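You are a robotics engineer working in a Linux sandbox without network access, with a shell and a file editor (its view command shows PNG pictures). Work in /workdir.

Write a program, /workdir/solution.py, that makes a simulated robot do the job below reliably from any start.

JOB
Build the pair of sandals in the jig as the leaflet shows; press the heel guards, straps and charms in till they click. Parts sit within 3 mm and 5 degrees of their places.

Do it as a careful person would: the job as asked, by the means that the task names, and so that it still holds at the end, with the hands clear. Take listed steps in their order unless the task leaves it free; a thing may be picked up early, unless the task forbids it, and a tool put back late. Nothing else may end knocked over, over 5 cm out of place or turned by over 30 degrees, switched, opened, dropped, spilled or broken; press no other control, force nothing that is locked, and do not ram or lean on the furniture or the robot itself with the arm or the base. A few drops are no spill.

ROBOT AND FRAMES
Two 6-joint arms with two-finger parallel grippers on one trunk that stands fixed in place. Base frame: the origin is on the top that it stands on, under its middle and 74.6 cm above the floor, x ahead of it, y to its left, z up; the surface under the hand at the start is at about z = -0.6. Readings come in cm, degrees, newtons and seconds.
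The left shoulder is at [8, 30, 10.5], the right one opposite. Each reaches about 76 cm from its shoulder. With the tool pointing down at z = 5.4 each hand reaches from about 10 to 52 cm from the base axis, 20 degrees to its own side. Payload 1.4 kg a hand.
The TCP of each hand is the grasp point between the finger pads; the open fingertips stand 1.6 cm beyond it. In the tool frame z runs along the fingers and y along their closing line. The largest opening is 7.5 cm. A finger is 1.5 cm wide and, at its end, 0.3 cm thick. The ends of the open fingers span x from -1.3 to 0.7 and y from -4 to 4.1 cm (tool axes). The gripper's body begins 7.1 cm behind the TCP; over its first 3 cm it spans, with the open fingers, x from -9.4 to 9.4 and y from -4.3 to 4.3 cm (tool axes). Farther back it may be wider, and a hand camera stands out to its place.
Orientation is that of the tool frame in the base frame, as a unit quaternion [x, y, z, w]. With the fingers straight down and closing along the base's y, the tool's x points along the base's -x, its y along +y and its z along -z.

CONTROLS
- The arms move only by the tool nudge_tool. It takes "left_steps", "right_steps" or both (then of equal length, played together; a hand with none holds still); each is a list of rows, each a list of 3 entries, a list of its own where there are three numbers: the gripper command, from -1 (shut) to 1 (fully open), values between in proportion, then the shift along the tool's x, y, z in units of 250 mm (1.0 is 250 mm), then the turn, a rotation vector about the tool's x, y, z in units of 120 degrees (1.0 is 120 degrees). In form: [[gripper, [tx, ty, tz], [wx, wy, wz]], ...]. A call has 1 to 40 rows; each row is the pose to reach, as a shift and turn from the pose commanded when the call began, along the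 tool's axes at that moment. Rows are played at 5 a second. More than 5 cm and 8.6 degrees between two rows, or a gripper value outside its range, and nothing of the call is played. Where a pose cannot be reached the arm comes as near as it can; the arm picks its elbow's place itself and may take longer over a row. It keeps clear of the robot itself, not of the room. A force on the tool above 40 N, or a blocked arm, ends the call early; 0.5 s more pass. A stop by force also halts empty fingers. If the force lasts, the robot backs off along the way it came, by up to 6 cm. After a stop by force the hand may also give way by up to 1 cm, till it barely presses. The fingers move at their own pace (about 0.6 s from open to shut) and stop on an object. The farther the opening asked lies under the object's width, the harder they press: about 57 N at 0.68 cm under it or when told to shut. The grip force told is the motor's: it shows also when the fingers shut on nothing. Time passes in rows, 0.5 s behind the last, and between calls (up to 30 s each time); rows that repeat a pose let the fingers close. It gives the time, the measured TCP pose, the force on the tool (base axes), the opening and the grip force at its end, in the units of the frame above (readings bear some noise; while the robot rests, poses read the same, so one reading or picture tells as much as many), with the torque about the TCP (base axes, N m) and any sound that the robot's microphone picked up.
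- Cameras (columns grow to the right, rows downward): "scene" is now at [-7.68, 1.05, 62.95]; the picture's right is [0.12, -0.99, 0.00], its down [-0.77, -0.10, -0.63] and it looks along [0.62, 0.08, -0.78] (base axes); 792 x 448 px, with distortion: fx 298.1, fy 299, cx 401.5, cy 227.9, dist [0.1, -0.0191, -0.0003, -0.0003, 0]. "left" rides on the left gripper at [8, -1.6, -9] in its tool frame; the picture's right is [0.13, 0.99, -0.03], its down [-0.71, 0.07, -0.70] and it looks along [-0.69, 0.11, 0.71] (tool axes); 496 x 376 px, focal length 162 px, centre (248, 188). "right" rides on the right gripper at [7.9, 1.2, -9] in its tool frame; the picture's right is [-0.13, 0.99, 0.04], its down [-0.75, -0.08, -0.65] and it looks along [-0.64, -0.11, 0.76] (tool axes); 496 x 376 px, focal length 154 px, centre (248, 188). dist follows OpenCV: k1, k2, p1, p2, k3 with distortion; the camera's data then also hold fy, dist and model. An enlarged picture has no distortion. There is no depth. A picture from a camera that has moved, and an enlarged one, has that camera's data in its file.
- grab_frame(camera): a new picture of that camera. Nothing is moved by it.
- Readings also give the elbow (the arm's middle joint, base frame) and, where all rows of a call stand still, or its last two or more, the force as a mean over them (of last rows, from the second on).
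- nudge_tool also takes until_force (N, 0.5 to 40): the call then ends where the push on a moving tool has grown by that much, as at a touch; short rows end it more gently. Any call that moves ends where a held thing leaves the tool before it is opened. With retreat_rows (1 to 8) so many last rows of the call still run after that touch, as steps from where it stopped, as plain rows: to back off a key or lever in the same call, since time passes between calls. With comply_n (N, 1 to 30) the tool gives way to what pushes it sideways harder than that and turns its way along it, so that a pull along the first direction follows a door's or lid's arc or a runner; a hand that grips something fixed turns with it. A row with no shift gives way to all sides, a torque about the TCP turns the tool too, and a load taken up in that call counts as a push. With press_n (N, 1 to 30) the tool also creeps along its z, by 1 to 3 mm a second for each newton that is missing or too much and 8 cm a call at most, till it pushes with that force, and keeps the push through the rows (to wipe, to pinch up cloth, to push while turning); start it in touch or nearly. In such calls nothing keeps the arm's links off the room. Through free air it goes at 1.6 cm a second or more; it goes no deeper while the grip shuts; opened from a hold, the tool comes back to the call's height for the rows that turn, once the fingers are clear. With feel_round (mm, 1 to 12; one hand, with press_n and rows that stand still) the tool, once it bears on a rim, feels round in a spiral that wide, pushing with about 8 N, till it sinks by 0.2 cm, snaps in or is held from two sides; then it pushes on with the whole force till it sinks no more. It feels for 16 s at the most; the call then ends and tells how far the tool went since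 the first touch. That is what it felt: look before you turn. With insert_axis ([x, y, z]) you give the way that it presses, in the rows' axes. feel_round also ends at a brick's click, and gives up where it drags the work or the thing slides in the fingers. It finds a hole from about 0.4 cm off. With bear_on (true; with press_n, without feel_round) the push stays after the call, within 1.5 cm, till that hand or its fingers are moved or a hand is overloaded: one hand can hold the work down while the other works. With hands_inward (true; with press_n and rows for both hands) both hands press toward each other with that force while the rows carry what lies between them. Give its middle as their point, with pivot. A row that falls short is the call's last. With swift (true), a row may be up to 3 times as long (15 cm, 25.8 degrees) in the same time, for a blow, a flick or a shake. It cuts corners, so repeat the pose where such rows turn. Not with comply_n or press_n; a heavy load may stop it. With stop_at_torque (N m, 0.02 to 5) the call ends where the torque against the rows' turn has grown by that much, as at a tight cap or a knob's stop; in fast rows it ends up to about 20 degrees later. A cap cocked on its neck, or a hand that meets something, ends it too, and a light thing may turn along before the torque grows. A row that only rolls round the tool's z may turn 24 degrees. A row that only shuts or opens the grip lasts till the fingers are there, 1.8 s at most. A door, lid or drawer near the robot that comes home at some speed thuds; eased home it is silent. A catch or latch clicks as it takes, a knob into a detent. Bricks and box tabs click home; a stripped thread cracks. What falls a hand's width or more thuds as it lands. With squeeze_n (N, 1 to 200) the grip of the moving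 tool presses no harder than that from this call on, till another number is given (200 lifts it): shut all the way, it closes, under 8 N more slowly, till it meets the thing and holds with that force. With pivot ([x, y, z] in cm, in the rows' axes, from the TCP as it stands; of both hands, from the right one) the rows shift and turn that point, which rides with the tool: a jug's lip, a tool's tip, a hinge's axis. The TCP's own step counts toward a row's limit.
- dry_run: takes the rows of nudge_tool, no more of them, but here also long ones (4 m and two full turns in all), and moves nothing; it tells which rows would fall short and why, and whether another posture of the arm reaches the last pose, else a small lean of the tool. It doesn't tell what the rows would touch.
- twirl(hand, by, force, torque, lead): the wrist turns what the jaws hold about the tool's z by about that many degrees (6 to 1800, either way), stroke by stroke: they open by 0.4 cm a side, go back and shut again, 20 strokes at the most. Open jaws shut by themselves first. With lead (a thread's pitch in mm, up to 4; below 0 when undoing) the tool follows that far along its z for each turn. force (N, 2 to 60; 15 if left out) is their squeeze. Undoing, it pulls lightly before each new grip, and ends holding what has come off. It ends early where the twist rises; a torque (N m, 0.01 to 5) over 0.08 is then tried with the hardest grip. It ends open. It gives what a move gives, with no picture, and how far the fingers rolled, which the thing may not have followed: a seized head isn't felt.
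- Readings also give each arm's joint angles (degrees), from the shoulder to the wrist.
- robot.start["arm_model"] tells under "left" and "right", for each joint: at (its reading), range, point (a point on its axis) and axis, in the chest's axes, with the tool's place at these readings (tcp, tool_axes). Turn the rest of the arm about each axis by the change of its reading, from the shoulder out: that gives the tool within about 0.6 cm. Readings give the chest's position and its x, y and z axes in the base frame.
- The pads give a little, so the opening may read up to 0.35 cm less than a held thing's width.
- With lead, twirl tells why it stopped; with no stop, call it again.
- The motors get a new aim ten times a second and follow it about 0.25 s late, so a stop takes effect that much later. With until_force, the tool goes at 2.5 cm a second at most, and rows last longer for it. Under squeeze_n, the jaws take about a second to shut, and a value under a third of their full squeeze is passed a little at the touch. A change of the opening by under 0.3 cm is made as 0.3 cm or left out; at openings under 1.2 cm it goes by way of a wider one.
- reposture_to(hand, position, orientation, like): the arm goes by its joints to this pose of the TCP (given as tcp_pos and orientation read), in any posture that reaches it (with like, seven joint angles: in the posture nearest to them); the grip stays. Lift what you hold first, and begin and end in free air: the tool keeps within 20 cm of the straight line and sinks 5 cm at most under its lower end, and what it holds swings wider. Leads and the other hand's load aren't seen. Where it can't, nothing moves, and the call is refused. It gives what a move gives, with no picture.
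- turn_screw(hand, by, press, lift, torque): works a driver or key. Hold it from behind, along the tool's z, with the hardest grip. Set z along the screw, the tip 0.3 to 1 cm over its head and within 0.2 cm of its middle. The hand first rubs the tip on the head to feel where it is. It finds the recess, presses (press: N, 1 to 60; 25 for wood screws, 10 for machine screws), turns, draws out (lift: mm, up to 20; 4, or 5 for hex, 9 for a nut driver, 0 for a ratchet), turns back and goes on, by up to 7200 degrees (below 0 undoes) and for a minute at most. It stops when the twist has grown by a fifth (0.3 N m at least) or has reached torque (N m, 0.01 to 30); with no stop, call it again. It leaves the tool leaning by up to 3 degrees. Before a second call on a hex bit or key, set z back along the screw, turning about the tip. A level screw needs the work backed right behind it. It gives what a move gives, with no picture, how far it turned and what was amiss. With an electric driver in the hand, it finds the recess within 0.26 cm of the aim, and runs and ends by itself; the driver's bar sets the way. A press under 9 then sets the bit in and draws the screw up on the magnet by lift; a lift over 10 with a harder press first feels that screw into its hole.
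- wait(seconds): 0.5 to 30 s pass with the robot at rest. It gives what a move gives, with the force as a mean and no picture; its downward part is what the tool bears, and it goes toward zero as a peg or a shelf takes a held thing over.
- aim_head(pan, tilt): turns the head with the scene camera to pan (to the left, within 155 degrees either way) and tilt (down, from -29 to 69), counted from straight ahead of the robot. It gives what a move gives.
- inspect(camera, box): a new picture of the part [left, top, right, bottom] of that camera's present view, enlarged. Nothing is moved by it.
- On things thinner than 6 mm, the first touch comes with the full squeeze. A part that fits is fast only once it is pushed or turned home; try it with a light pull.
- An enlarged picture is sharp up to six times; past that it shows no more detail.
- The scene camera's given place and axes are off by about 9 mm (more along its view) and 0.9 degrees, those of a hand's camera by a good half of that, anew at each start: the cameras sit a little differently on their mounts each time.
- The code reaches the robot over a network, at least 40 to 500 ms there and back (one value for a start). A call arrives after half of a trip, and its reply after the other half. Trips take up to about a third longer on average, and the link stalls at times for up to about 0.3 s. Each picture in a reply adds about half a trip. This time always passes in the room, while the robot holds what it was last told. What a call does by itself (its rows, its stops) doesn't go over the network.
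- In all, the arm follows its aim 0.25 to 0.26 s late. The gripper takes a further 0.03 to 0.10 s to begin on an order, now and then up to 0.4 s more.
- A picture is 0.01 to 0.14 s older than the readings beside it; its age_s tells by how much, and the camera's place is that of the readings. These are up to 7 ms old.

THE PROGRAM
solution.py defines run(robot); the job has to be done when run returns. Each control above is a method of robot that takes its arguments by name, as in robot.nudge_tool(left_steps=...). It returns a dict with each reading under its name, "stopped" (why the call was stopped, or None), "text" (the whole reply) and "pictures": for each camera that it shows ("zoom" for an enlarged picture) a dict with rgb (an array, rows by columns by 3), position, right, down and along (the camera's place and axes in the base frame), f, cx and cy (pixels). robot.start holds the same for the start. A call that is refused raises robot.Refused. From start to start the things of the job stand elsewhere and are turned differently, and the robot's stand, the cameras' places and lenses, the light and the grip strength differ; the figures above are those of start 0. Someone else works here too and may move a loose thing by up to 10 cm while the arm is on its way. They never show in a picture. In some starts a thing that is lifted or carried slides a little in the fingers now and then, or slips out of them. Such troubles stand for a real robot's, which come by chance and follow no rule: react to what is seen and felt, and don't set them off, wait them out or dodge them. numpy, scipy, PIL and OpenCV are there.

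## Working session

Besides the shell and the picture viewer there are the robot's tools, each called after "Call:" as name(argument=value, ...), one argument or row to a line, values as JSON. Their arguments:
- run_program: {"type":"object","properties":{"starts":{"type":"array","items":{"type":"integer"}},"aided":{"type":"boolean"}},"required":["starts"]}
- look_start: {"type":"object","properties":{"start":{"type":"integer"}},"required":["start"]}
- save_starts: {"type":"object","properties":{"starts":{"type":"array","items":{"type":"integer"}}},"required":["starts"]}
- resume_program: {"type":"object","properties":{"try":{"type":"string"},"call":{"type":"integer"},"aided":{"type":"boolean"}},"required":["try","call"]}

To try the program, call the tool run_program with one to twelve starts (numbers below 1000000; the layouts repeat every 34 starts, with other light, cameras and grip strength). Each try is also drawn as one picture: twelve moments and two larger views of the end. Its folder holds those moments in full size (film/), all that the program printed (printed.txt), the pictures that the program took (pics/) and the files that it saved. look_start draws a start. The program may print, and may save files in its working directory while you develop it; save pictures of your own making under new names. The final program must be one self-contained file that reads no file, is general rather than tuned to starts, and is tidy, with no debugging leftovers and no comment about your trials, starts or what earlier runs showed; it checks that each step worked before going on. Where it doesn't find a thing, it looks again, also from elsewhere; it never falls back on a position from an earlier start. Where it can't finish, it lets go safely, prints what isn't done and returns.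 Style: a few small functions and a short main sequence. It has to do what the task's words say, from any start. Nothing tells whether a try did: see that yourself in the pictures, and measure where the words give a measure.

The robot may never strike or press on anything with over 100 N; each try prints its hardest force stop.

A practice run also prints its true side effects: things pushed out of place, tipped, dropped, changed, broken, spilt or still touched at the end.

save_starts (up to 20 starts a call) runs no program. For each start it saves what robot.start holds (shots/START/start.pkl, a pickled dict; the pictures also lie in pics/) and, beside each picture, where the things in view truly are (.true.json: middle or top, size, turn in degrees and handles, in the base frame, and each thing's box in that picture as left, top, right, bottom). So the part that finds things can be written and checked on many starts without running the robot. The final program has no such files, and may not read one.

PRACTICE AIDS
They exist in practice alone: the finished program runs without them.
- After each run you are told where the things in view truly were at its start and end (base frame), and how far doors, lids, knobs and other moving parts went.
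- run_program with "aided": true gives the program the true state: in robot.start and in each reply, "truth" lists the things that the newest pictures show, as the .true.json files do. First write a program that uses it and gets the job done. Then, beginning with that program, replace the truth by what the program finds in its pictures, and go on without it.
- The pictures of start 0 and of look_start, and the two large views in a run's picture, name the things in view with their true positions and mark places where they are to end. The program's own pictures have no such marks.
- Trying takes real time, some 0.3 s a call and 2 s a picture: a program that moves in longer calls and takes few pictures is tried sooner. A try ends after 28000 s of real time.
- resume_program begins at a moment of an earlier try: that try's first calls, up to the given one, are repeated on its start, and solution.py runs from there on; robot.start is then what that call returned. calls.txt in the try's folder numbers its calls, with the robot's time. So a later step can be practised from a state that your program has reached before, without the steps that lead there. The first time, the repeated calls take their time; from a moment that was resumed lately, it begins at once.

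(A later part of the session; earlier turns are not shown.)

View /workdir/v/a.png

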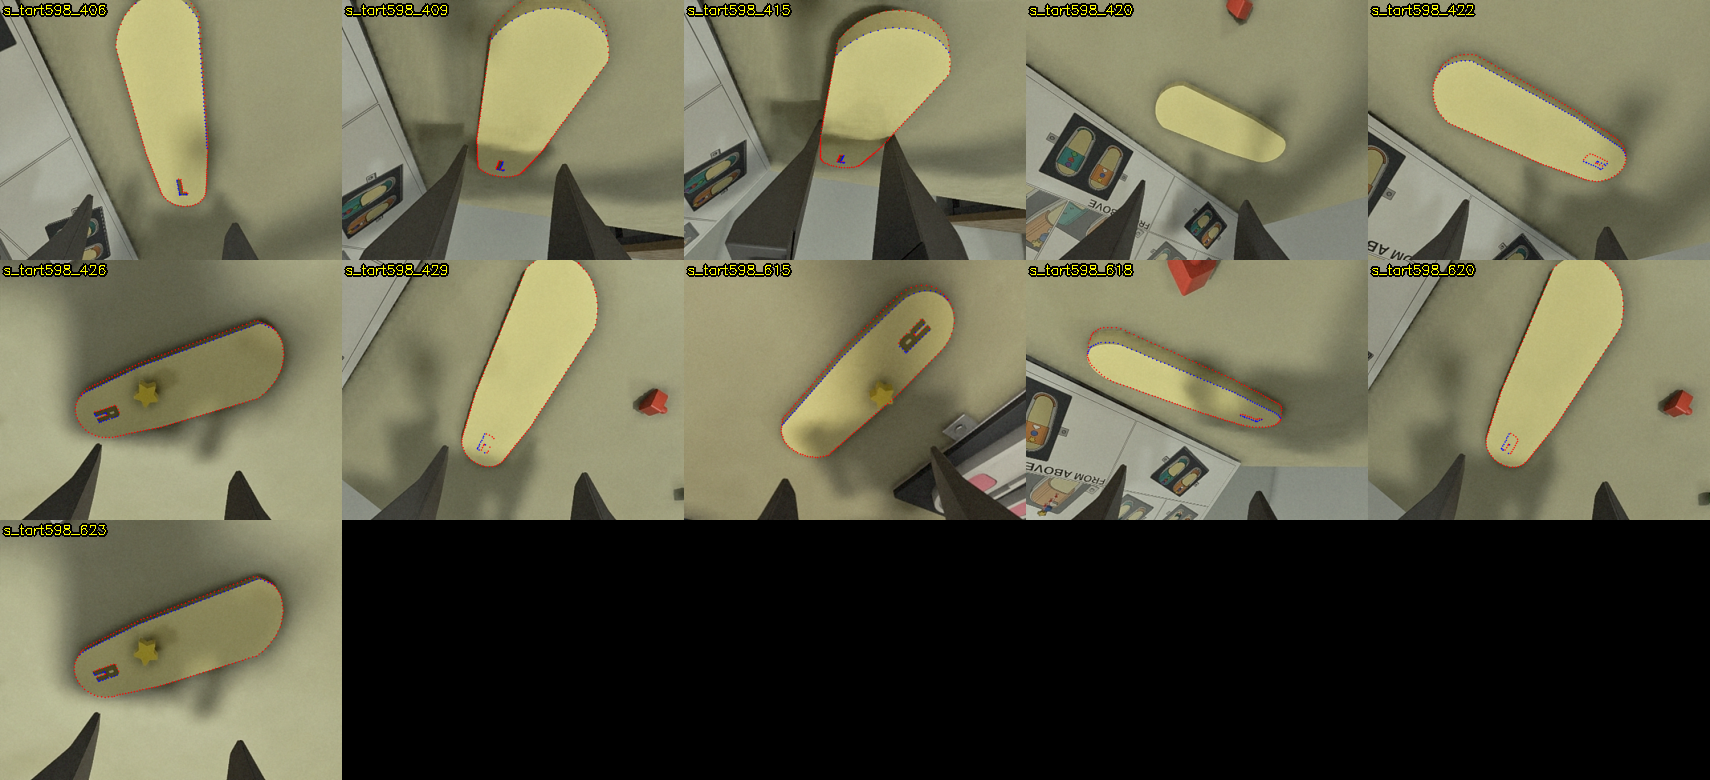

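```bash
cd /workdir; ls -d runs/0[3-6]*_start* | sed 's/_start.*//' | uniq -c | tr '\n' ' '; echo; cat L | head; for d in runs/0[456]*_start*; do f=$d/log.txt; [ -f $f ] && grep -H "TROUBLE.*held thing left" $f; done | sed 's/.*TROUBLE//; s/stopped in.*//' | awk '{print $NF}' | sort | uniq -c; cat src/6_*.py
```

```text
      1 runs/030       1 runs/031       1 runs/032       1 runs/033       1 runs/034       1 runs/035       1 runs/036       1 runs/037       1 runs/038       1 runs/039       1 runs/040       1 runs/041       1 runs/042       1 runs/043       1 runs/044       1 runs/045       4 runs/046       6 runs/047      10 runs/048      10 runs/049      10 runs/050      12 runs/051       1 runs/052      12 runs/053       2 runs/054       1 runs/055      12 runs/056      12 runs/057      12 runs/058      12 runs/059      12 runs/060      12 runs/061      12 runs/062      12 runs/063      12 runs/064       1 runs/065      12 runs/066      12 runs/067 
#!/bin/sh
# L run [regex to drop] : compact log
grep -v "options\| jig \|settle${2:+\|$2}" /workdir/runs/$1/log.txt | sed 's/  */ /g; s/\[ /[/g; s/ \]/]/g; s/\([ [-]\)0\./\1./g; s/ [0-9]*s / /; s/ charm//g; s/ cushion//g; s/ heel//g; s/recognise .* -> /rec /' | cut -c1-${W:-170}
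     16 charm
     11 cushion
     23 footbed
     24 guard
      4 sole
     27 strap


# ------------------------------------------------------------------ keeping clear

def box(low, high, step):
    """Points on a box's faces."""
    sides = [np.linspace(a, b, int((b - a) / step) + 2) for a, b in zip(low, high)]
    grid = np.stack(np.meshgrid(*sides), -1).reshape(-1, 3)
    return grid[((grid == low) | (grid == high)).any(1)]


BODY = np.vstack([box((-9.4, -4.6, -11), (1.5, 4.6, -7.1), 1.6), box((1.5, -3.3, -11), (9.6, 3.3, -7.3), 1.6),
                  box((-8.5, -4, -20), (0, 4, -11), 3)])
BODY_CORNERS = np.vstack([box((-9.4, -4.6, -11), (9.6, 4.6, -7.1), 6), box((-8.5, -4, -20), (0, 4, -19), 9)])
# The right hand as the balls that the robot keeps clear of itself: place, radius, and shift in y for each cm of opening
FINGER_BALLS = np.array([(-.8, 3.1, -7.8, 2.6, 0), (-.5, 0, 0, 2.6, .5), (-.3, 1.4, -5.9, 2.9, .5),
                         (-7.7, 1.1, -6.1, 3.4, .5)])
HAND_BALLS = np.vstack([(8.4, 1.9, -10.8, 2.9, 0), (-5.8, 0, -9.3, 5.8, 0),
                        FINGER_BALLS, FINGER_BALLS * (1, -1, 1, 1, -1)])
FOOT_BALLS = np.array([(0, y, z, 3) for y in np.linspace(-7.1, 7.1, 7) for z in (-9, -6)])
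UPPER_ARM_BALLS = np.array([(0, 0, z, 3.2 if z else 3.6) for z in range(0, 27, 3)])
TRUNK_BALLS = np.vstack([(-1.2, 0, 2.6, 5.2), np.linspace((0, 0, 6, 1.4), (-7, 0, 60, 1.4), 19)])
BASE_PLATE = rounded(8.6, 21.7, .2)


def bones(arm, q):
    """Points along the arm's links, from the shoulder to the hand."""
    frames = arm.base @ chain(q)
    local = {1: [(0, 0, 0), (0, 0, 9), (0, 0, 18)], 2: [(0, 0, 0), (-6, 0, 3), (-6, 0, 10), (-6, 0, 17)],
             3: [(0, 0, 0), (-4.5, 0, 6)], 5: [(0, 0, 0)]}
    return np.concatenate([move(frames[..., j, :, :], points) for j, points in local.items()], -2)


class Room:
    """The height of all that stands on the table, widened for fingers, hands and links."""
    chart = Chart((-72, -60), (72, 48), .2)

    def __init__(self, heights):
        self.fine = cv2.dilate(heights, cv2.getStructuringElement(cv2.MORPH_CROSS, (3, 3)))
        self.wide, *self.berths = (cv2.dilate(heights, cv2.getStructuringElement(cv2.MORPH_ELLIPSE, (n, n)))
                                   for n in (9, 13, 17, 23))
        self.vast = cv2.dilate(heights, np.ones((51, 51), 'uint8'))

    def headroom(self, heights, points):
        return (points[..., 2] - self.chart.lookup(heights, points)).min(-1)

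    def crowding(self, points):
        """How closely the points pass the side of a tall thing, from 0 to 3."""
        return sum((self.chart.lookup(berth, points) > np.maximum(points[..., 2], 8)).any(-1) for berth in self.berths)

    def cover(self, eye, point):
        """How much is hidden from the eye: 0 for nothing, 1 for what is beside the point, 2 for the point itself."""
        ray = point + unit(eye - point)[..., None, :] * np.arange(1.5, 12, .4)[:, None]
        return sum(self.headroom(heights, ray) <= 0 for heights in (self.fine, self.wide))


def stamp(heights, mesh, T):
    """Raises the height map by a shape."""
    triangles = move(T, mesh.tri)
    triangles = triangles[np.cross(triangles[:, 1] - triangles[:, 0], triangles[:, 2] - triangles[:, 0])[:, 2] > 1e-5]
    low = np.maximum(Room.chart.cells(triangles.min((0, 1))).astype(int) - 1, 0)
    area = heights[low[1]:low[1] + int(5 * mesh.size) + 4, low[0]:low[0] + int(5 * mesh.size) + 4]
    layer, tops = np.zeros_like(area), triangles[..., 2].max(1)
    for k in np.argsort(tops) if area.size else []:
        Room.chart.paint(layer, triangles[k, :, :2] - low * Room.chart.step, tops[k])
    for floor in mesh.floors:
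        Room.chart.paint(layer, move(T, floor)[:, :2] - low * Room.chart.step, move(T, floor)[:, 2].max())
    np.maximum(area, layer, out=area)


def bare_table(stand):
    """Height map of the walls, the jig with its bolts and the arms' base plates."""
    x, y, _ = np.moveaxis(Room.chart.points(), -1, 0)
    heights = np.where((x < TABLE[0, 0] - 4) | (y > TABLE[1, 1]), 99, 0).astype('f')
    for outline, height in [(PLATE, JIG_TOP), *((pocket, POCKET_FLOOR) for pocket in POCKETS)]:
        Room.chart.paint(heights, outline, height)
    for side, bolt in zip((-1, 1), BOLTS):
        Room.chart.paint(heights, circle(.6, 12, bolt[:2]), .65)
        Room.chart.paint(heights, move(stand, ring(BASE_PLATE + (6, 30 * side), 0)), 1.3)
    Room.chart.paint(heights, move(stand, ring(circle(6), 0)), 3)
    return heights


def distance(a, b):
    """The least distance between two sets of points."""
    return norm(a[..., None, :] - b[..., None, :, :], axis=-1).min((-1, -2))


def self_gap(arm, q, opening):
    """How far the hand keeps from the trunk and from both arms' feet and upper arms, as the robot reckons it."""
    read, other = q - arm.terms[2], arm.other
    centres = HAND_BALLS[:, :3] + np.multiply.outer(opening, HAND_BALLS[:, 4:] * (0, 1, 0))
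    hand = move(arm.place(read), centres * (1, -1 if arm.side == 'left' else 1, 1))
    pieces = [(arm.base, FOOT_BALLS, 0), (arm.base @ chain(read)[..., 1, :, :], UPPER_ARM_BALLS, 0),
              (arm.stand, TRUNK_BALLS, .3), (other.base, FOOT_BALLS, .8),
              (other.base @ chain(other.home)[1], UPPER_ARM_BALLS, .8)]
    gaps = [norm(hand[..., None, :] - move(T, balls[:, :3])[..., None, :, :], axis=-1) - balls[:, 3] - doubt
            for T, balls, doubt in pieces]
    return (np.concatenate(gaps, -1).min(-1) - HAND_BALLS[:, 3]).min(-1)


def arm_is_clear(arm, q, room, margin=.7):
    """Whether the links clear the room and the trunk, and the arm clears the other arm."""
    other, T, links = arm.other, arm.place(q), bones(arm, q)
    hand, other_hand = (move(place, [(-3.8, 0, -6.1), (4, 0, -10)]) for place in (T, other.place(other.home)))
    other_arm = np.vstack([bones(other, other.home), other_hand])
    wrist = move(inv(arm.base), links[..., -1:, :])[..., 0, :2]
    spare = [arm.leeway(q) - 1, norm(wrist, axis=-1) - 5.5, room.headroom(room.vast, links[..., 1:, :]) - 4,
             distance(links, other_arm) - 11.5, distance(links, move(arm.stand, TRUNK_BALLS[:, :3])) - 8.5,
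             distance(move(T, BODY_CORNERS), other_arm[2:]) - 6.5, distance(hand, other_hand) - 16.5]
    return np.min(spare + [abs(q - barred).max(-1) - 6 for barred in arm.barred], 0) > margin


def joint_path(postures, stride):
    """Postures from the first through all others, so spaced that the tool moves at most `stride` cm between them."""
    path = [postures[:1]]
    for a, b in zip(postures, postures[1:]):
        T = forward(np.linspace(a, b, 21))
        fastest = max(norm(gap(T[:-1], T[1:]).reshape(-1, 2, 3) / [[1], [1.8]], axis=2).max(), abs(b - a).max() / 50)
        path.append(np.linspace(a, b, int(np.ceil(20 * fastest / stride)) + 1)[1:])
    return np.vstack(path)


def detours(start, goal):
    """Postures by which a route might lead, the shortest ways first."""
    def vias(q):
        tucked = [np.array([q[0], *middle, 0, q[5]]) for middle in ((-10, 110, 75), (-15, 85, 80))]
        higher = [via for via in (inverse(lift(height) @ forward(q)) for height in (3.5, 2, 1)) if leeway(via) > 1.5]
        raised = [q - (0, back, 0, 0, 0, 0) for back in (0, 5, 10, 16, 24)] + higher[:1]
        return [[via] for via in raised + tucked] + [[q - (0, 6, 0, 0, 0, 0), via] for via in tucked]
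    ways = [np.array([start, *a, *b[::-1], goal]) for a in vias(start) for b in vias(goal)]
    yield from sorted(ways, key=lambda way: norm(np.diff(way, axis=0) * (1, 1, .8, .5, .4, .3), axis=1).sum())
    for _ in range(150):
        yield np.array([start, *(np.array([start, goal]) + RANDOM.normal((0, -10, 0, -5, 0, 0), 14, (2, 6))), goal])


def plan_route(arm, goal, room, load=np.zeros((0, 3))):
    """A joint path on which the hand and its load gain height quickly and pass well over everything."""
    opening = max(arm.width, arm.opening)
    points = np.vstack([BODY, finger_points(opening)[::3], load])
    least_gap = min(1, *self_gap(arm, np.array([arm.q, goal]), opening)) - .25
    ways = list(detours(arm.q, goal)) if arm.leeway(goal) > 0 else []
    for (height, slope), way in itertools.product(((2.5, 1.2), (2.5, .4), (1.4, .4)), ways):
        path = joint_path(way, 1.2)
        T = arm.place(path)
        climb = slope * np.r_[0, norm(np.diff(T[:, :2, 3], axis=0), axis=1).cumsum()]
        free = room.headroom(room.wide, move(T, points))
        needed = np.minimum(height, np.minimum(free[0] + climb, free[-1] + climb[-1] - climb))
        clear = arm_is_clear(arm, path, room, 0) & (self_gap(arm, path, opening) > least_gap)
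        crowding = room.crowding(move(T, points)) * (height > 2)
        gets_clear = clear[:8].any() and clear[clear.argmax():].all()
        if gets_clear and (free > needed - .3).all() and crowding.max() <= crowding[[0, -1]].max():
            return way
    raise Trouble('no clear way for the %s arm' % arm.side)


def travel(arm, goal, room, load=np.zeros((0, 3))):
    """Follows a clear route to the posture; slowly where it passes tall things, as a fast arm cuts corners."""
    way = plan_route(arm, goal, room, load)
    passed = move(arm.place(joint_path(way, 3)),
                  np.vstack([BODY_CORNERS, finger_points(max(arm.width, arm.opening))[::9]]))
    tight = (Room.chart.lookup(room.vast, passed) > np.maximum(passed[..., 2], 8)).any()
    path = joint_path(np.vstack([arm.command, arm.commands(way[1:])]), 1.5 if tight else 3.2 if len(load) else 4.3)
    arm.play(np.vstack([path[1:], path[-1:]]))
    log('  travelled', tight, norm(gap(arm.place(goal), arm.tool)[:3])) if tight or norm(gap(arm.place(goal), arm.tool)[:3]) > 1.5 else 0  # DEV
    if norm(gap(arm.place(goal), arm.tool)[:3]) > 2.5:
        arm.barred.append(goal)
        arm.synchronise()
        raise Trouble('the %s arm is held up' % arm.side)


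def park(arm, room, swing=50, bow=-30):
    """Raises the arm out of the other one's way, swung outward and bowed forward by about these angles."""
    wanted = swing if arm.side == 'left' else -swing, bow
    for turned, shoulder in sorted(itertools.product(range(-60, 61, 10), range(-30, 21, 10)),
                                   key=lambda way: abs(np.subtract(way, wanted)) @ (3, 1)):
        q = np.array([turned, shoulder, 55 - .8 * shoulder, 75, 0, 0])
        hand = move(arm.place(q), np.vstack([BODY, (0, 0, TIP)]))
        if arm_is_clear(arm, q, room) and room.headroom(room.wide, hand) > 2:
            arm.home = q
            return travel(arm, q, room) if abs(arm.q - q).max() > 5 else None
    raise Trouble('no room to park the %s arm' % arm.side)


def natural(arm, point, lean, twist):
    """Tool orientations at a point: leaning outward from the arm's base, and twisted about the tool's axis."""
    radial = point - arm.base[:3, 3]
    return turn('z', np.degrees(np.arctan2(radial[1], radial[0]))) @ turn('y', 180. - lean) @ turn('z', twist)


def viewpoints(arm, point, size, room):
    """Postures from which the hand's camera sees the point well, with their costs."""
    spots = np.array([(1.5, 0, 7), (3, 0, 10), (-3, 0, 9), (-6, 0, 14)]) * (1, 1, 1 + size / 50)
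    choices = itertools.product((0, -45, 45), range(-30, 46, 15), range(-90, 91, 30), range(4))
    aside, lean, twist, spot = np.transpose(list(choices))
    R = turn('z', aside) @ natural(arm, point, lean, twist)
    T = pose(point - (R[:, :3, :3] @ spots[spot, :, None])[..., 0], R)
    q = arm.joints(T)
    good = arm.leeway(q) > 3
    T, q, cost = T[good], q[good], (abs(aside) / 15 + np.maximum(lean, -3 * lean) / 20 + abs(twist) / 90 + spot)[good]
    hand = move(T, np.vstack([BODY, finger_points(WIDEST)]))
    good = arm_is_clear(arm, q, room) & (room.headroom(room.wide, hand) > 1.5) & (self_gap(arm, q, WIDEST) > 1)
    eye = (T @ arm.mount)[:, :3, 3]
    past_shoulder = distance(np.linspace(eye, point, 12, axis=1), bones(arm, q)[:, :1])
    cost = cost + 3 * room.crowding(hand) + 2.5 * room.cover(eye, point) + 2 * (8 - past_shoulder).clip(0)
    return q[good], cost[good]
```

```bash
cd /workdir; cat src/5_*.py; sed -n '270,340p' src/9_skills.py
```

```text
# ------------------------------------------------------------------ maps of the table

TABLE = np.array([(-60, -43), (60, 37)])  # its corners; walls stand at its left and far edges


class Chart:
    """A regular grid over part of the table; rows run along y."""

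    def __init__(self, low, high, step):
        self.low, self.step = np.asarray(low, float), step
        self.shape = tuple(np.round((np.asarray(high) - low) / step).astype(int)[::-1] + 1)

    def cells(self, points):
        return (np.asarray(points)[..., :2] - self.low) / self.step

    def points(self, height=0.):
        y, x = np.indices(self.shape, 'f')
        return np.dstack([x * self.step + self.low[0], y * self.step + self.low[1], np.full_like(x, height)])

    def lookup(self, image, points):
        x, y = np.moveaxis(np.nan_to_num(self.cells(points)).round().astype(int), -1, 0)
        return image[y.clip(0, self.shape[0] - 1), x.clip(0, self.shape[1] - 1)]

    def paint(self, image, outline, value):
        cv2.fillPoly(image, [np.round(self.cells(outline) * 16).astype('int32')], float(value), shift=4)


def stitch(tiles, focal=1200):
    """One large picture from enlarged ones that share their camera."""
    corners = np.array([(np.array([(0, 0), t['rgb'].shape[1::-1]]) - (t['cx'], t['cy'])) * focal / t['f']
                        for t in tiles])
    low = corners.min((0, 1))
    size = (corners.max((0, 1)) - low).astype(int).tolist()
    rgb = np.zeros((*size[::-1], 3), 'uint8')
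    for tile, (first, _) in zip(tiles, corners):
        zoom = focal / tile['f']
        cv2.warpAffine(tile['rgb'], np.c_[zoom * np.eye(2), first - low + (zoom - 1) / 2], size, rgb,
                       borderMode=cv2.BORDER_TRANSPARENT)
    return dict(tiles[0], rgb=rgb, f=focal, cx=-low[0], cy=-low[1])


def from_above(view, chart, height):
    """What the view shows on the level plane at this height, and where it shows anything."""
    pixels = view.project(chart.points(height)).astype('f')
    image = cv2.remap(view.rgb, pixels, None, cv2.INTER_LINEAR)
    return image.astype('f'), view.shows(pixels) & image.any(-1)


def match_outlines(view, chart, height, outlines, turns):
    """For each cell: how well level outlines at this height, centred there, lie on edges, and at which turn."""
    image, shown = from_above(view, chart, height)
    field = edge_field(cv2.GaussianBlur(image, (0, 0), .6)) * ndimage.binary_erosion(shown, iterations=3)
    shape = [fft.next_fast_len(n + int(16 / chart.step)) for n in chart.shape]
    spectrum = fft.fft2(ndimage.gaussian_filter(field, .8).astype('F'), shape)
    corners = [o @ (1, 1j) for o in outlines]
    sides = [(a, b - a, int(abs(b - a) / chart.step * 2) + 1) for c in corners for a, b in zip(c, np.roll(c, -1))]
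    samples = np.concatenate([a + span * (np.arange(n) + .5) / n for a, span, n in sides]) / chart.step
    normals = np.concatenate([np.full(n, -span ** 2 / abs(span) / n) for _, span, n in sides])
    best, best_turn = np.full(chart.shape, -1, 'f'), np.zeros(chart.shape, 'f')
    for angle in turns:
        way, template = np.exp(1j * np.radians(angle)), np.zeros(shape, 'F')
        at = samples * way
        np.add.at(template, (at.imag.round().astype(int), at.real.round().astype(int)),
                  normals * way ** 2 / abs(normals).sum())
        score = fft.ifft2(spectrum * fft.fft2(template).conj()).real[:chart.shape[0], :chart.shape[1]]
        best_turn[score > best] = angle
        best = np.maximum(best, score)
    return best, best_turn


def peaks(chart, height, score, turns, count, apart):
    """The best matches that lie this far apart, as (score, pose)."""
    score, found = score.copy(), []
    for _ in range(count):
        y, x = np.unravel_index(score.argmax(), score.shape)
        found.append((score[y, x],
                      pose((*(chart.low + chart.step * np.array([x, y])), height)) @ turn('z', turns[y, x])))
        cv2.circle(score, (int(x), int(y)), int(apart / chart.step), -1, -1)
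    return found


def find_jig(view):
    """The jig's pose in the frame that the view's camera is given in."""
    chart = Chart((10, -50), (66, 50), .35)
    fits = match_outlines(view, chart, .5, [PLATE, *POCKETS], np.arange(-150, -29, 3))
    score, T = peaks(chart, .5 - JIG_TOP, *fits, 1, 1)[0]
    return T, score


PLAN = Chart(*TABLE, .16)


def silhouette(view, points, height=.6):
    """Mask, on the plan of the table at this height, of what these points' hull hides in the view."""
    eye = view.T[:3, 3]
    flat = eye + (points - eye) * (eye[2] - height) / np.maximum(eye[2] - points[:, 2:], 1)
    mask = np.zeros(PLAN.shape, 'uint8')
    PLAN.paint(mask, cv2.convexHull(flat[:, :2].astype('f'))[:, 0], 1)
    return cv2.dilate(mask, np.ones((5, 5), 'uint8')) > 0


def not_table(balanced, shown):
    """Mask of the plan's cells that do not have the table's colour."""
    soft = cv2.GaussianBlur(balanced, (0, 0), 1.2)
    colour, level = chroma(soft), soft.mean(-1)
    sample = shown & (abs(colour) > .07) & (level > .5)
    if not sample.any():
        return sample
    usual = np.median(colour.real[sample]) + 1j * np.median(colour.imag[sample])
    plain = (abs(colour - usual) < .05 + .2 * abs(usual)) & (level > .4 * np.median(level[sample]))
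    return ndimage.binary_opening(shown & ~plain, iterations=2)


def thick_parts(mask, radius):
    """The portion of a mask on the plan that discs of this radius can cover."""
    core = ndimage.distance_transform_edt(mask) * PLAN.step > radius
    return ndimage.distance_transform_edt(~core) * PLAN.step < radius + .5 if core.any() else core


def likely_spots(part, balanced, allowed):
    """Points on the plan where a patch of the part's size and colour shows."""
    shade, sigma = tint(balanced, part.colour), part.mesh.size / 5 / PLAN.step
    if part.colour == 'white':
        field = edge_field(150 * cv2.GaussianBlur(balanced, (0, 0), .6)) * allowed
        busy = ndimage.gaussian_filter(abs(field), sigma) - abs(ndimage.gaussian_filter(field, sigma))
        likeness = 3 * busy * cv2.GaussianBlur(shade * allowed, (0, 0), sigma / 2)
    else:
        surroundings = cv2.blur(shade, (int(7 * sigma),) * 2) * (part.kind != 'rack')
        likeness = cv2.GaussianBlur(shade * allowed, (0, 0), sigma) - .8 * surroundings
    spots = peaks(PLAN, .6, likeness, 0 * likeness, 8, part.mesh.size / 2)
    return [T[:3, 3] for score, T in spots if score > max(.05, .3 * spots[0][0])]


def outline_poses(part, view, allowed):
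    """For each good match of a long flat part's outline: both ways round that it may lie."""
    top, bottom = part.mesh.hull[:, 2].max(), part.mesh.hull[:, 2].min()
    chart = Chart(*TABLE, .3)
    score, turns = match_outlines(view, chart, top - bottom, part.outlines, np.arange(0, 360, 5))
    spots = peaks(chart, -bottom, score * PLAN.lookup(allowed, chart.points()), turns, 6, 5)
    return [T @ turn('z', [-2, 0, 2, 178, 180, 182]) for _, T in spots]


def lowered(mesh, T, eye, support):
    """The pose, slid along the line of sight till the shape rests on the support's height."""
    sight = unit(move(T, mesh.middle) - eye)
    steps = np.arange(-6, 6, .02)[:, None] * sight
    clearance = move(T, mesh.hull)[:, 2].min() + steps[:, 2] - Room.chart.lookup(support, move(T, mesh.middle) + steps)
    return pose(steps[np.argmax(clearance <= 0)]) @ T if clearance.min() <= 0 else T


def matches(part, view, pose_sets, support, reach):
    """Score and pose of the best fit from each set of poses."""
    def plausible(T):
        middle = move(T, part.mesh.middle)
        return view.shows(view.project(middle)) and part.may_be_at(middle)
    found = []
    for poses in pose_sets:
        if plausible(poses[0]):
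            close = view.cropped(move(poses[0], part.mesh.middle), 1.7 * part.mesh.size + 1)
            poses = np.array([lowered(part.mesh, T, view.T[:3, 3], support) for T in poses])
            raised = move(poses[0], part.mesh.hull)[:, 2].min() > .5
            spread = (.5, .5, .5, 8, 8, 10) if raised and part.outlines else (.5, .5, .1, 2, 2, 10)
            found.append(best_pose(part, poses, close, reach, spread, 2))
    return [(score, T) for score, T, _ in found if score > .24 and plausible(T)]


def best_assignment(group, options, least):
    """One pose or None for each of these like parts, no two in the same place."""
    def worth(choice):
        places = [move(T, part.mesh.middle) for part, (_, T) in zip(group, choice) if T is not None]
        apart = all(norm(a - b) > 2.5 for a, b in itertools.combinations(places, 2))
        return sum(score for score, _ in choice) * apart
    return [T for _, T in max(itertools.product(*(found + [(least, None)] for found in options)), key=worth)]


def find_parts(view, wanted, known, ground, covered, least=.4, region=True):
    """Looks for the wanted parts, the large ones first. Returns the mask of other things on the table."""
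    image, shown = from_above(view, PLAN, .6)
    balanced, heights, known = image / view.white.astype('f'), ground.copy(), list(known)
    shapes = [silhouette(view, move(thing.T, thing.mesh.hull)) for thing in known]
    foreign = not_table(balanced, shown) & ~covered
    for thing in known:
        stamp(heights, thing.mesh, thing.T)

    def kin(part):
        return -round(part.mesh.size), part.kind, part.colour

    def clutter():
        return ndimage.binary_fill_holes(foreign & ~np.any(shapes, 0))
    for _, group in itertools.groupby(sorted(wanted, key=kin), kin):
        group = list(group)
        part = group[0]
        allowed = shown & region & ~thick_parts(clutter(), 2.4 if part.mesh.size < 5 else 6)
        allowed &= ~np.any([shape & (thing.colour == part.colour) for thing, shape in zip(known, shapes)], 0)
        options = [[] for _ in group]
        if part.outlines:
            sets, allowed = outline_poses(part, view, allowed & ~shapes[0]), allowed & shapes[0]
            options = [matches(one, view, sets, 0 * heights, .5) for one in group]
        if not part.outlines or any(one.carried for one in group):
            spots = likely_spots(part, balanced, allowed & ~(covered & (part.colour in ('white', 'dark'))))
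            sets, support = [part.poses_at(spot, 8 + 30 / part.mesh.size)
                             for spot in spots], heights * (part.kind != 'rack')
            options = [found + matches(one, view, sets, support, .3 * part.mesh.size)
                       for one, found in zip(group, options)]
        log('options', part.name, [[round(float(s), 2) for s, _ in o] for o in options])  # DEV
        for one, found, T in zip(group, options, best_assignment(group, options, least)):
            one.T, one.seen_closely = T, False
            one.hints += [(score, move(other, one.mesh.middle) * (1, 1, 0)) for score, other in found]
            if T is not None:
                known.append(one)
                shapes.append(silhouette(view, move(T, one.mesh.hull)))
                stamp(heights, one.mesh, T)
    fringe = ndimage.distance_transform_edt(~covered) * PLAN.step < 2.2
    return clutter() & ~fringe, fringe | ~shown


def clutter_heights(clutter, unseen):
    """Guesses the height of unknown things from their breadth. Tall ones stand at the back, where the leaflet leans."""
    inner = np.pad(clutter[6:-6, 6:-6], 6)
    labels, count = ndimage.label(ndimage.binary_opening(inner, iterations=3))
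    to_rim = ndimage.distance_transform_edt(labels)
    radii = PLAN.step * np.array([0, *ndimage.maximum(to_rim, labels, np.arange(count) + 1)])
    areas, y = (np.bincount(labels.ravel()) * PLAN.step ** 2 * (radii > 0))[labels], PLAN.points()[..., 1]
    leaflet, tall = (areas > 400) & (y > 10), (radii[labels] > 2.2) & (y > 10)
    # A box may have the table's colour
    partly_seen = ndimage.binary_dilation((areas > 5) & (y > 24) & ~tall, iterations=12)
    heights = np.where(tall | partly_seen, 10, np.minimum(1.5 * radii, 3.9)[labels])
    depth = PLAN.step * np.maximum.accumulate(leaflet).cumsum(0)
    if leaflet.any():  # its foot is straight, also where a part hides it
        usual = np.median(depth[:, depth[-1] > 0], axis=1, keepdims=True)
        depth = np.maximum(depth, usual * (depth[-1] > max(usual[-1, 0] - 8, 0)))
    hidden_back = np.interp(y, (17.7, 33), (9, 36), left=0) * unseen
    return PLAN.lookup(np.maximum(np.where(depth > 0, 1 + 1.95 * depth, heights), hidden_back).astype('f'),
                       Room.chart.points())
def take(bench, part, plan):
    start, part.presses = seize(bench, part, plan), 0
    plan.arm.glide(lift(HANDLING[part.kind].rise) @ start, 2)
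    if in_its_host(part) and part.host is not bench.jig:
        leave_behind(bench, plan.arm, part.host, start)
    check_hold(bench, plan.arm)


def leave_behind(bench, arm, host, start):
    """Makes sure that a part has come out of its host; if the host has come along, puts both back."""
    try:
        locate(bench, arm, host)
    except Trouble:
        arm.glide(start, 4, .3)
        let_go(arm, arm.span + 1, 3)
        raise


def let_go(arm, opening, rise):
    """Opens the fingers and rises. Fingers that wedge in a recess are eased out, or they would lift the sandal."""
    if arm.load:
        arm.load.T = arm.tool @ inv(arm.grasp)
    arm.load = None
    arm.grip(opening)
    for _ in range(4):
        if arm.width < arm.opening - .35:
            log('  wedged', arm.width, arm.opening)  # DEV
            arm.grip(arm.width - .3)
            arm.rise(.35)
            arm.grip(opening)
    arm.rise(rise)


def press(arm, T, point, force):
    """Presses down harder and harder till the part clicks, and eases off without pulling at it."""
    part, reached = arm.handled, 0
    with contextlib.suppress(Trouble):  # the jolt of a click may stop the arm
        for level in np.linspace(0, force, int(force // 7) + 2)[1:]:
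            if not part.clicked and gap(T, arm.tool)[2] > -1 - reached / 20:
                arm.push(T, point, np.r_[np.linspace(reached, level, 4)[1:], level, level])
                reached = level
                log('  push', level, arm.reply[arm.side + '_contact_force'], gap(T, arm.tool))  # DEV
        easing = np.r_[np.linspace(reached, 0, int(reached // 4) + 2)[1:], 0, 0]
        arm.push(arm.tool if part.clicked else T, point, easing)


def enter(bench, arm, host, seat, for_good):
    """Lowers the held part into the opening of its host, stirring if it catches. Returns the seat's pose."""
    part, target = arm.load, host.T @ seat
    force, enough = 3 if for_good else 1.2, .35 if for_good and part.kind == 'charm' else .25
    for _ in range(4):
        arm.glide(lift(part.entry + .55) @ target @ arm.grasp, 6)
        check_hold(bench, arm)
        target = locate(bench, arm, host) @ seat
        rim = lift(part.entry) @ target @ arm.grasp
        corners = move(inv(arm.grasp), part.mesh.hull[move(target, part.mesh.hull)[:, 2].argsort()[:40]])
        deepest = move(rim, finger_points(arm.width))[:, 2].min() - move(rim, corners)[:, 2].min()
        arm.settle(lift(.25) @ rim, .09, corners)
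        arm.glide(lift(-.5) @ rim, 6, .2)
        for reach in (.12, .22, 0):
            depth = (move(rim, corners) - move(arm.tool, corners))[:, 2].mean()
            log('  depth', depth, deepest, gap(rim, arm.tool))  # DEV
            if part.clicked or depth > enough or depth > deepest - .15 and not (reach and part.kind == 'charm'):
                return target
            if reach:
                arm.stir(lift(-depth) @ rim, move(rim, corners).mean(0), reach,
                         32 * reach / part.mesh.size * (part.kind != 'charm'), force)
    raise Trouble('the %s does not go into the %s' % (part.name, host.name))


def best_lean(bench, arm, seat):
```

```bash
cd /workdir; cat dev_solution.py devrun.py; cat e2.py; cat src/1z_dev.py; sed -n '95,330p' src/4_arm.py | grep -n "def " ; ls runs/067_start598 runs/067_start598/ck* | head -40 | tr '\n' ' '
```

```text
import sys
sys.path.insert(0,'/workdir')
import devrun
run=devrun.whole
"""dev wrapper: counts calls, pickles checkpoints; RESUME=(folder,call) continues from one"""
import re,pickle,sys,traceback,time
import sandals
from sandals import *
class Counted:
    def __init__(s,robot):s.r=robot;s.start=robot.start;s.Refused=robot.Refused
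    def __getattr__(s,n):
        f=getattr(s.r,n)
        def g(**k):
            COUNT[1]+=1
            r=f(**k);COUNT[2]=r.get('time_s',COUNT[2])
            if n in('nudge_tool','wait'):
                odd=[l for l in r['text'].split('\n') if not re.match(r'(left|right)(_tcp|_orien|_contact|_torque|_grip|_joint|_elbow|_mean| joints allow)|chest|head pan|time_s|stops so far|hardest press',l)]
                if odd:log('   TEXT',' | '.join(odd)[:200])
            return r
        return g
def save(bench):
    R=bench.robot;bench.robot=None;keepers=[(a.robot,a.reply) for a in bench.arms]
    for a in bench.arms:a.robot=None;a.reply={k:v for k,v in a.reply.items() if k!='pictures'}
    M=[(p,p.mesh) for p in [bench.rack]+bench.parts]
    for p,m in M:p.mesh=None
    import gzip
    with gzip.open('ck%04d.pkl'%COUNT[1],'wb',1) as f:pickle.dump(bench,f)
    for p,m in M:p.mesh=m
    bench.robot=R
    for a in bench.arms:a.robot=R
def loadck(folder,call):
    import gzip;f='/workdir/runs/%s/ck%04d.pkl'%(folder,call)
    try:bench=pickle.load(gzip.open(f))
    except gzip.BadGzipFile:bench=pickle.load(open(f,'rb'))
    rack,parts=make_parts()
    for p,n in zip([bench.rack]+bench.parts,[rack]+parts):
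        p.mesh,p.seat,p.entry,p.rests=n.mesh,n.seat,n.entry,n.rests
        for k,v in n.__dict__.items():p.__dict__.setdefault(k,v)
    return bench
def reach(b,p):
    examine(b,p)
    if any(len(ways_to_take(a,p,b.room(p)).pose) for a in b.arms):p.ok=True
    else:set_aside(b,p)
def go(robot,resume=None,last=18,then=None):
    robot=Counted(robot);t0=time.time()
    if resume:
        bench=loadck(*resume);bench.robot=robot;COUNT[1]=resume[1]
        for a in bench.arms:a.robot=robot;a.handled=None
    else:
        bench=Bench(robot);bench.prepare()
    todo=list(bench.parts[:last] if isinstance(last,int) else bench.parts if last=='reach' else [bench.parts[i] for i in last]);spent=Counter();skip=set();now=None;dumped=resume
    while 1:
        lost=[p for p in bench.parts if p not in skip and (p.T is None or p.kind=='charm' and not p.confirmed)]
        if not lost and not dumped:
            dumped=1;pickle.dump((bench.stand,{p.name:p.T for p in [bench.rack]+bench.parts},bench.clutter.astype('f2')),open('layout.pkl','wb'))
            if last=='reach':todo=[p for p in todo if p not in skip and not any(len(ways_to_take(a,p,bench.room(p)).pose) for a in bench.arms)]
        left=[p for p in todo if p not in skip and (not hasattr(p,'ok') if last=='reach' else not p.placed and p.host.placed and not any(o in skip and o.host is p.host and o.T is not None and bench.jig.distance_to([o.middle])<0 for o in bench.parts))]
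        if not left:break
        step,part=(examine,lost[0]) if lost else (reach if last=='reach' else advance,left[0])
        if part is not now and (not lost or part.T is None):now=part;log('==',part.name,'real %.0f cpu %.0f'%(time.time()-t0,time.process_time()))
        if spent[part]>(130 if last=='reach' else 600 if part is bench.parts[0] else 400):skip.add(part);log('GAVE UP');continue
        if step is not examine:save(bench)
        c=COUNT[1]
        try:attempt(bench,step,part)
        except Exception:log('CRASH',traceback.format_exc());spent[part]+=100
        spent[part]+=max(COUNT[1]-c,12)
    log('ALL DONE');save(bench)
    bench.raise_arms()
def whole(robot):
    """the real run(), with checkpoints"""
    t0=time.time();real=sandals.attempt;now=[None,None]
    def attempt(bench,step,part):
        now[1]=bench
        if part is not now[0] and (step is not examine or part.T is None):now[0]=part;log('==',part.name,'real %.0f cpu %.0f'%(time.time()-t0,time.process_time()))
        if step is not examine:save(bench)
        return real(bench,step,part)
    sandals.attempt=attempt
    sandals.run(Counted(robot))
    log('ALL DONE' if all(p.placed for p in now[1].parts) else 'GAVE UP');save(now[1])
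import devrun,traceback
from sandals import *
def drag(b,p,leans,force):
    examine(b,p);room=b.room()
    arm=min(b.arms,key=lambda a:abs(norm((p.middle-a.base[:3,3])[:2])-(55 if leans[0]>25 else 40)))
    H=b.heights();pt=p.middle.copy();pt[2]=Room.chart.lookup(H,pt)
    aside,lean,twist=RANDOM.uniform((-20,leans[0],-120),(20,leans[1],120),(1500,3)).T
    poses=turn('z',aside)@natural(arm,p.middle,lean,twist)@pose((-.07,0,-TIP))
    tips=move(poses,SHUT_TIPS);low=tips[np.arange(len(tips)),tips[...,2].argmin(1)]
    poses[:,:3,3]+=(0,0,.45)-low
    g=Grasps(poses,*np.zeros((3,len(poses))))
    t=workable(arm,pose(pt)[None],g,np.zeros((1,len(poses))),room,2)[0]
    if not np.isfinite(t).any():return log('DRAG none',p.name)
    k=t.argmin();T=pose(pt)@poses[k];step=3*unit((arm.base[:3,3]-p.middle)*(1,1,0))
    start,share=approach(b,arm,p,T,0);start=start if share>.58 else p.T
    T=pose((move(start,p.mesh.middle)-p.middle)*(1,1,0))@T
    arm.settle(T,.2);h=arm.touch_down(T,pt[2])-pt[2]
    T=lift(h-.45)@T
    arm.glide(pose(step)@T,2,.3,force*arm.give(T,move(T,(0,0,TIP))))
    snap(arm.view(move(arm.tool,(0,0,TIP)),10),p,pose(step)@start)
    f=arm.reply[arm.side+'_contact_force'];arm.rise(3);arm.grip(WIDEST);before=p.middle
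    for s in (1,0):
        p.T=pose(s*step)@start
        if recognise(b,arm,p):break
    log('DRAG',p.name,arm.side,'r',norm((before-arm.base[:3,3])[:2]),'lean',lean[k],'twist',twist[k],'h',h,'tilt',tilt(start),tilt(p.T),'wanted',step,'got',p.middle-before,f)
def run(robot):
    robot=devrun.Counted(robot);b=devrun.loadck('064_start555',121);b.robot=robot;COUNT[1]=121
    for a in b.arms:a.robot=robot;a.handled=None
    for i,leans,force in ((9,(40,60),2),(14,(35,60),2),(10,(30,45),2),(13,(20,40),2),(12,(0,20),2),(8,(20,40),2),(6,(30,45),3),(1,(35,50),3),(15,(10,30),2),(16,(0,20),2),(5,(20,40),2)):
        try:drag(b,b.parts[i],leans,force)
        except Exception:log('DRAG fail',b.parts[i].name,traceback.format_exc()[-150:])
NOTE, LAST, COUNT = [''], [None, None], [0, 0, 0.]  # DEV
def log(*a):  # DEV
    np.set_printoptions(precision=2, suppress=True, linewidth=250)  # DEV
    with open('log.txt', 'a') as f: print('%d %.0fs' % (COUNT[1], COUNT[2]), *[round(float(x), 2) if isinstance(x, (float, np.floating)) else x for x in a], file=f)  # DEV
def snap(view, thing, T, blockers=None, squash=None):  # DEV
    import pickle, os  # DEV
    os.makedirs('snaps', exist_ok=True); COUNT[0] += 1; v = copy.copy(view); v.blurs = {}; v.rgb = cv2.imencode('.png', view.rgb)[1]  # DEV
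    pickle.dump(dict(view=v, name=thing.name, guess=thing.T, squash=squash, T=T, blockers=None if blockers is None else blockers.astype('f'), tool=LAST[1].tool, width=LAST[1].width, truth=LAST[0].get('truth')), open('snaps/%04d.pkl' % COUNT[1], 'wb'))  # DEV
def snap_plan(bench, view):  # DEV
    import pickle  # DEV
    im = np.ascontiguousarray(np.clip(from_above(view, PLAN, .6)[0] / view.white * 170, 0, 255).astype('uint8')[..., ::-1]); u = Room.chart.lookup(bench.clutter, PLAN.points())  # DEV
    im[u > 0] = im[u > 0] * .6 + np.where(u[u > 0, None] > 8, (0, 60, 100), (100, 0, 100))  # DEV
    for p in bench.things(): cv2.polylines(im, [PLAN.cells(p.outline).round().astype('int32')], 1, (255, 255, 0))  # DEV
    cv2.imwrite('plan%04d.png' % COUNT[1], im[::-1]); v = copy.copy(view); v.blurs = {}; v.rgb = cv2.imencode('.jpg', view.rgb, [1, 97])[1]  # DEV
    pickle.dump(dict(view=v, q=[a.q for a in bench.arms], stand=bench.stand, T={p.name: p.T for p in bench.things()}), open('plan%04d.pkl' % COUNT[1], 'wb'))  # DEV
5:    def __init__(self, robot, side, stand):
20:    def use(self, terms):
24:    def errors(self, read, drive=0.):
28:    def tool_reading(self, reply):
32:    def take_readings(self, reply):
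41:    def synchronise(self):
57:    def q(self):
61:    def tool(self):
64:    def place(self, q):
67:    def joints(self, T):
70:    def leeway(self, q):
73:    def calibrate(self):
77:        def misses(x):
88:    def rows(self, commands):
93:    def play(self, commands, **options):
115:    def commands(self, path):
118:    def shake(self, path, strengths, extra=0., **options):
127:    def glide(self, goal, settle=0, stride=.8, extra=0.):
136:    def settle(self, goal, tolerance, points=((0, 0, TIP),)):
149:    def rise(self, height):
154:    def give(self, T, point):
159:    def stir(self, T, point, reach, twist, force=3):
167:    def push(self, T, point, forces):
171:    def touch_down(self, T, level):
178:    def grip(self, opening, squeeze=200):
182:    def pinch(self, squeeze):
190:    def view(self, point, size):
runs/067_start598/ck0133.pkl runs/067_start598/ck0156.pkl runs/067_start598/ck0181.pkl runs/067_start598/ck0205.pkl runs/067_start598/ck0225.pkl runs/067_start598/ck0249.pkl runs/067_start598/ck0281.pkl runs/067_start598/ck0305.pkl runs/067_start598/ck0335.pkl runs/067_start598/ck0376.pkl runs/067_start598/ck0404.pkl runs/067_start598/ck0618.pkl runs/067_start598/ck1277.pkl runs/067_start598/ck1499.pkl  runs/067_start598: calls.txt ck0133.pkl ck0156.pkl ck0181.pkl ck0205.pkl ck0225.pkl ck0249.pkl ck0281.pkl ck0305.pkl ck0335.pkl ck0376.pkl ck0404.pkl ck0618.pkl ck1277.pkl ck1499.pkl film film.png log.txt pics plan0032.pkl plan0032.png plan0114.pkl plan0114.png plan0464.pkl 
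```

```bash
cd /workdir; awk '/def play/,0' src/4_arm.py; grep -n "def support" -A16 src/3_vision.py; grep -n "def best_pose" -A28 src/3_vision.py
```

```text
    def play(self, commands, **options):
        for first in range(0, len(commands), 24):
            part = np.array(commands[first:first + 24])
            try:
                self.take_readings(self.robot.nudge_tool(**self.rows(part), **options))
            except self.robot.Refused as refusal:
                self.synchronise()
                raise Trouble(refusal)
            self.command = part[-1]
            for sound in re.findall('snap|click|pop', self.reply['text']) if self.handled else []:
                self.handled.clicked = sound != 'pop'
            if self.reply['stopped'] or 'short' in self.reply['text']:
                why = self.reply['stopped'] or 'the arm fell short'
                log('STOP', self.reply['stopped'], self.reply['text'][:0], self.read, part[-1])  # DEV
                if not self.reply['stopped']:
                    self.barred.append(self.command + self.errors(self.command))
                for arm in self, self.other:  # a stop resets the commands of both
                    arm.take_readings(self.reply)
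                    arm.synchronise()
                if 'squeeze_n' not in options:
                    raise Trouble(why)

    def commands(self, path):
        return path - self.errors(path - self.terms[2]) + self.bias

    def shake(self, path, strengths, extra=0., **options):
        """Follows the tool poses while all joints shake, by so many times their friction, and then stands still."""
        q = self.joints(path)
        if self.leeway(q).min() < 0:
            raise Trouble('the %s arm cannot reach there' % self.side)
        commands = self.commands(q) + extra
        shakes = np.outer(strengths * (-1) ** np.arange(len(path)), FRICTION)
        self.play(np.vstack([commands + shakes, commands[-1:]]), **options)

    def glide(self, goal, settle=0, stride=.8, extra=0.):
        """Moves the tool straight to the goal; a fading shake of `settle` rows more takes out the joints' friction."""
        start = self.tool
        step = gap(start, goal)
        count = int(max(norm(step[:3]), norm(step[3:]) / 3) / stride) + 2
        shares = np.r_[np.linspace(0, 1, count + 1)[1:], np.ones(settle)]
        path = np.array([nudged(start, share * step) for share in shares])
        self.shake(path, np.r_[np.full(count, 2.5), np.linspace(2.8, 1, settle)], extra)

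    def settle(self, goal, tolerance, points=((0, 0, TIP),)):
        """Glides to the goal till these points of the tool miss it by less than the tolerance. Returns the miss."""
        for tried in range(4):
            if tried == 2 and (abs(self.joints(goal) - self.q) > .4 + abs(FRICTION)).any():
                self.synchronise()
            self.glide(goal, 10)
            self.bias = (self.bias + .25 * (self.joints(goal) - self.q).clip(-.4, .4)).clip(-.35, .35)
            miss = norm((move(self.tool, points) - move(goal, points)) * (1, 1, .6), axis=1).max()
            log('  settle', miss, gap(goal, self.tool))  # DEV
            if miss < tolerance:
                break
        return miss

    def rise(self, height):
        """Goes straight up, as far as the arm can."""
        goals = pose(np.outer(np.linspace(height, .2, 8), (0, 0, 1))) @ self.tool
        self.glide(goals[np.argmax(self.leeway(self.joints(goals)) > 1)], 1, .5)

    def give(self, T, point):
        """How far the joints give for each newton with which a point that rides with the tool presses down."""
        force, lever = -self.base[2, :3], self.base[:3, :3].T @ (point - T[:3, 3])
        return jacobian(self.joints(T)).T @ np.r_[force, np.radians(np.cross(lever, force))] / STIFFNESS

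    def stir(self, T, point, reach, twist, force=3):
        """Presses lightly with the point while the tool circles round the pose and turns to and fro."""
        phase = np.linspace(0, 1, 22)
        size, way = abs(np.sin(np.pi * phase)) ** .5, np.exp(4j * np.pi * phase)
        steps = np.c_[reach * way.real, reach * way.imag, np.zeros((22, 3)), twist * np.sin(6 * np.pi * phase)]
        path = np.array([nudged(T, step) for step in steps * size[:, None]])
        self.shake(path, np.full(22, 2.8), force * self.give(T, point))

    def push(self, T, point, forces):
        """Presses straight down with the point, with these forces one after the other."""
        self.shake(np.array([T] * len(forces)), np.full(len(forces), 2.), np.outer(forces, self.give(T, point)))

    def touch_down(self, T, level):
        """Lowers the fingers from the pose till they touch a surface near this level. Returns the surface's height."""
        T = lift(level - .2 - move(T, finger_points(self.width))[:, 2].min()) @ T
        self.glide(T, 2, .4)
        self.push(T, move(T, (0, 0, TIP)), np.array([1, 2, 3, 3, 3, 3]))
        return move(self.tool, finger_points(self.width))[:, 2].min()

    def grip(self, opening, squeeze=200):
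        self.opening = np.clip(opening, 0, WIDEST)
        self.play([self.command] * 3, squeeze_n=squeeze)

    def pinch(self, squeeze):
        """Shuts the fingers with this force, till a soft thing gives way no more."""
        for _ in range(4):
            before = self.width
            self.grip(0, squeeze)
            if squeeze > 8 or before - self.width < .06:
                break

    def view(self, point, size):
        """An enlarged picture of the ball of this size around the point."""
        camera = self.tool @ self.mount
        reply = self.robot.inspect(camera=self.side, box=zoom_box(View(self.picture, camera), point, size, 31))
        LAST[:] = reply, self  # DEV
        return View(reply['pictures']['zoom'], camera, self.white)
134:def support(mesh, T, view, blockers, scale):
135-    """The length of a shape's edges that the view shows, less some of that which it should show but does not."""
136-    found = edges(mesh, T, view, blockers)
137-    if not len(found.index):
138-        return 0.
139-    *_, worth, weight = match_edges(mesh, T, view, found, *scan(view, found, scale), 1.2 * scale).T
140-    return mesh.step * weight @ (worth - .4)
141-
142-
143-def edge_field(image):
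144-    """Each pixel's edge strength (0 to 1) and the doubled angle of its gradient, as a complex number."""
145-    image = image.astype('f')
146-    grey = image.mean(2, keepdims=True)
147-    image = grey + 1.7 * (image - grey)
148-    slope = (cv2.Sobel(image, -1, 1, 0) + 1j * cv2.Sobel(image, -1, 0, 1)) / 4
149-    field = (slope * slope).mean(2) / (grey[..., 0] + 15)
150-    return field / (abs(field) + 1)
223:def best_pose(part, poses, view, reach, spread, tries=4, blockers=None):
224-    """The best fit among the poses that match best when slid across the view: its score, pose and share of edges."""
225-    scores, slid = search(part.mesh, poses, view, reach, part.colour, blockers)
226-    pixel = part.mesh.size * view.focal[0] / norm(slid[0, :3, 3] - view.T[:3, 3]) / 50
227-    scales = np.maximum(1, np.array([1.5, 1, .6, .3]) * pixel)
228-    fits = [fit(part.mesh, slid[i], [view], spread, blockers, scales) for i in np.argsort(-scores)[:tries]]
229-    fitted = np.array([T for T, _ in fits])
230-    scores = (search(part.mesh, fitted, view, 0, part.colour, blockers)[0] + [share for _, share in fits]) / 2
231-    scores *= [part.kind != 'charm' or shows_colour(part, T, view) for T in fitted]
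232-    return scores.max(), *fits[scores.argmax()]
```

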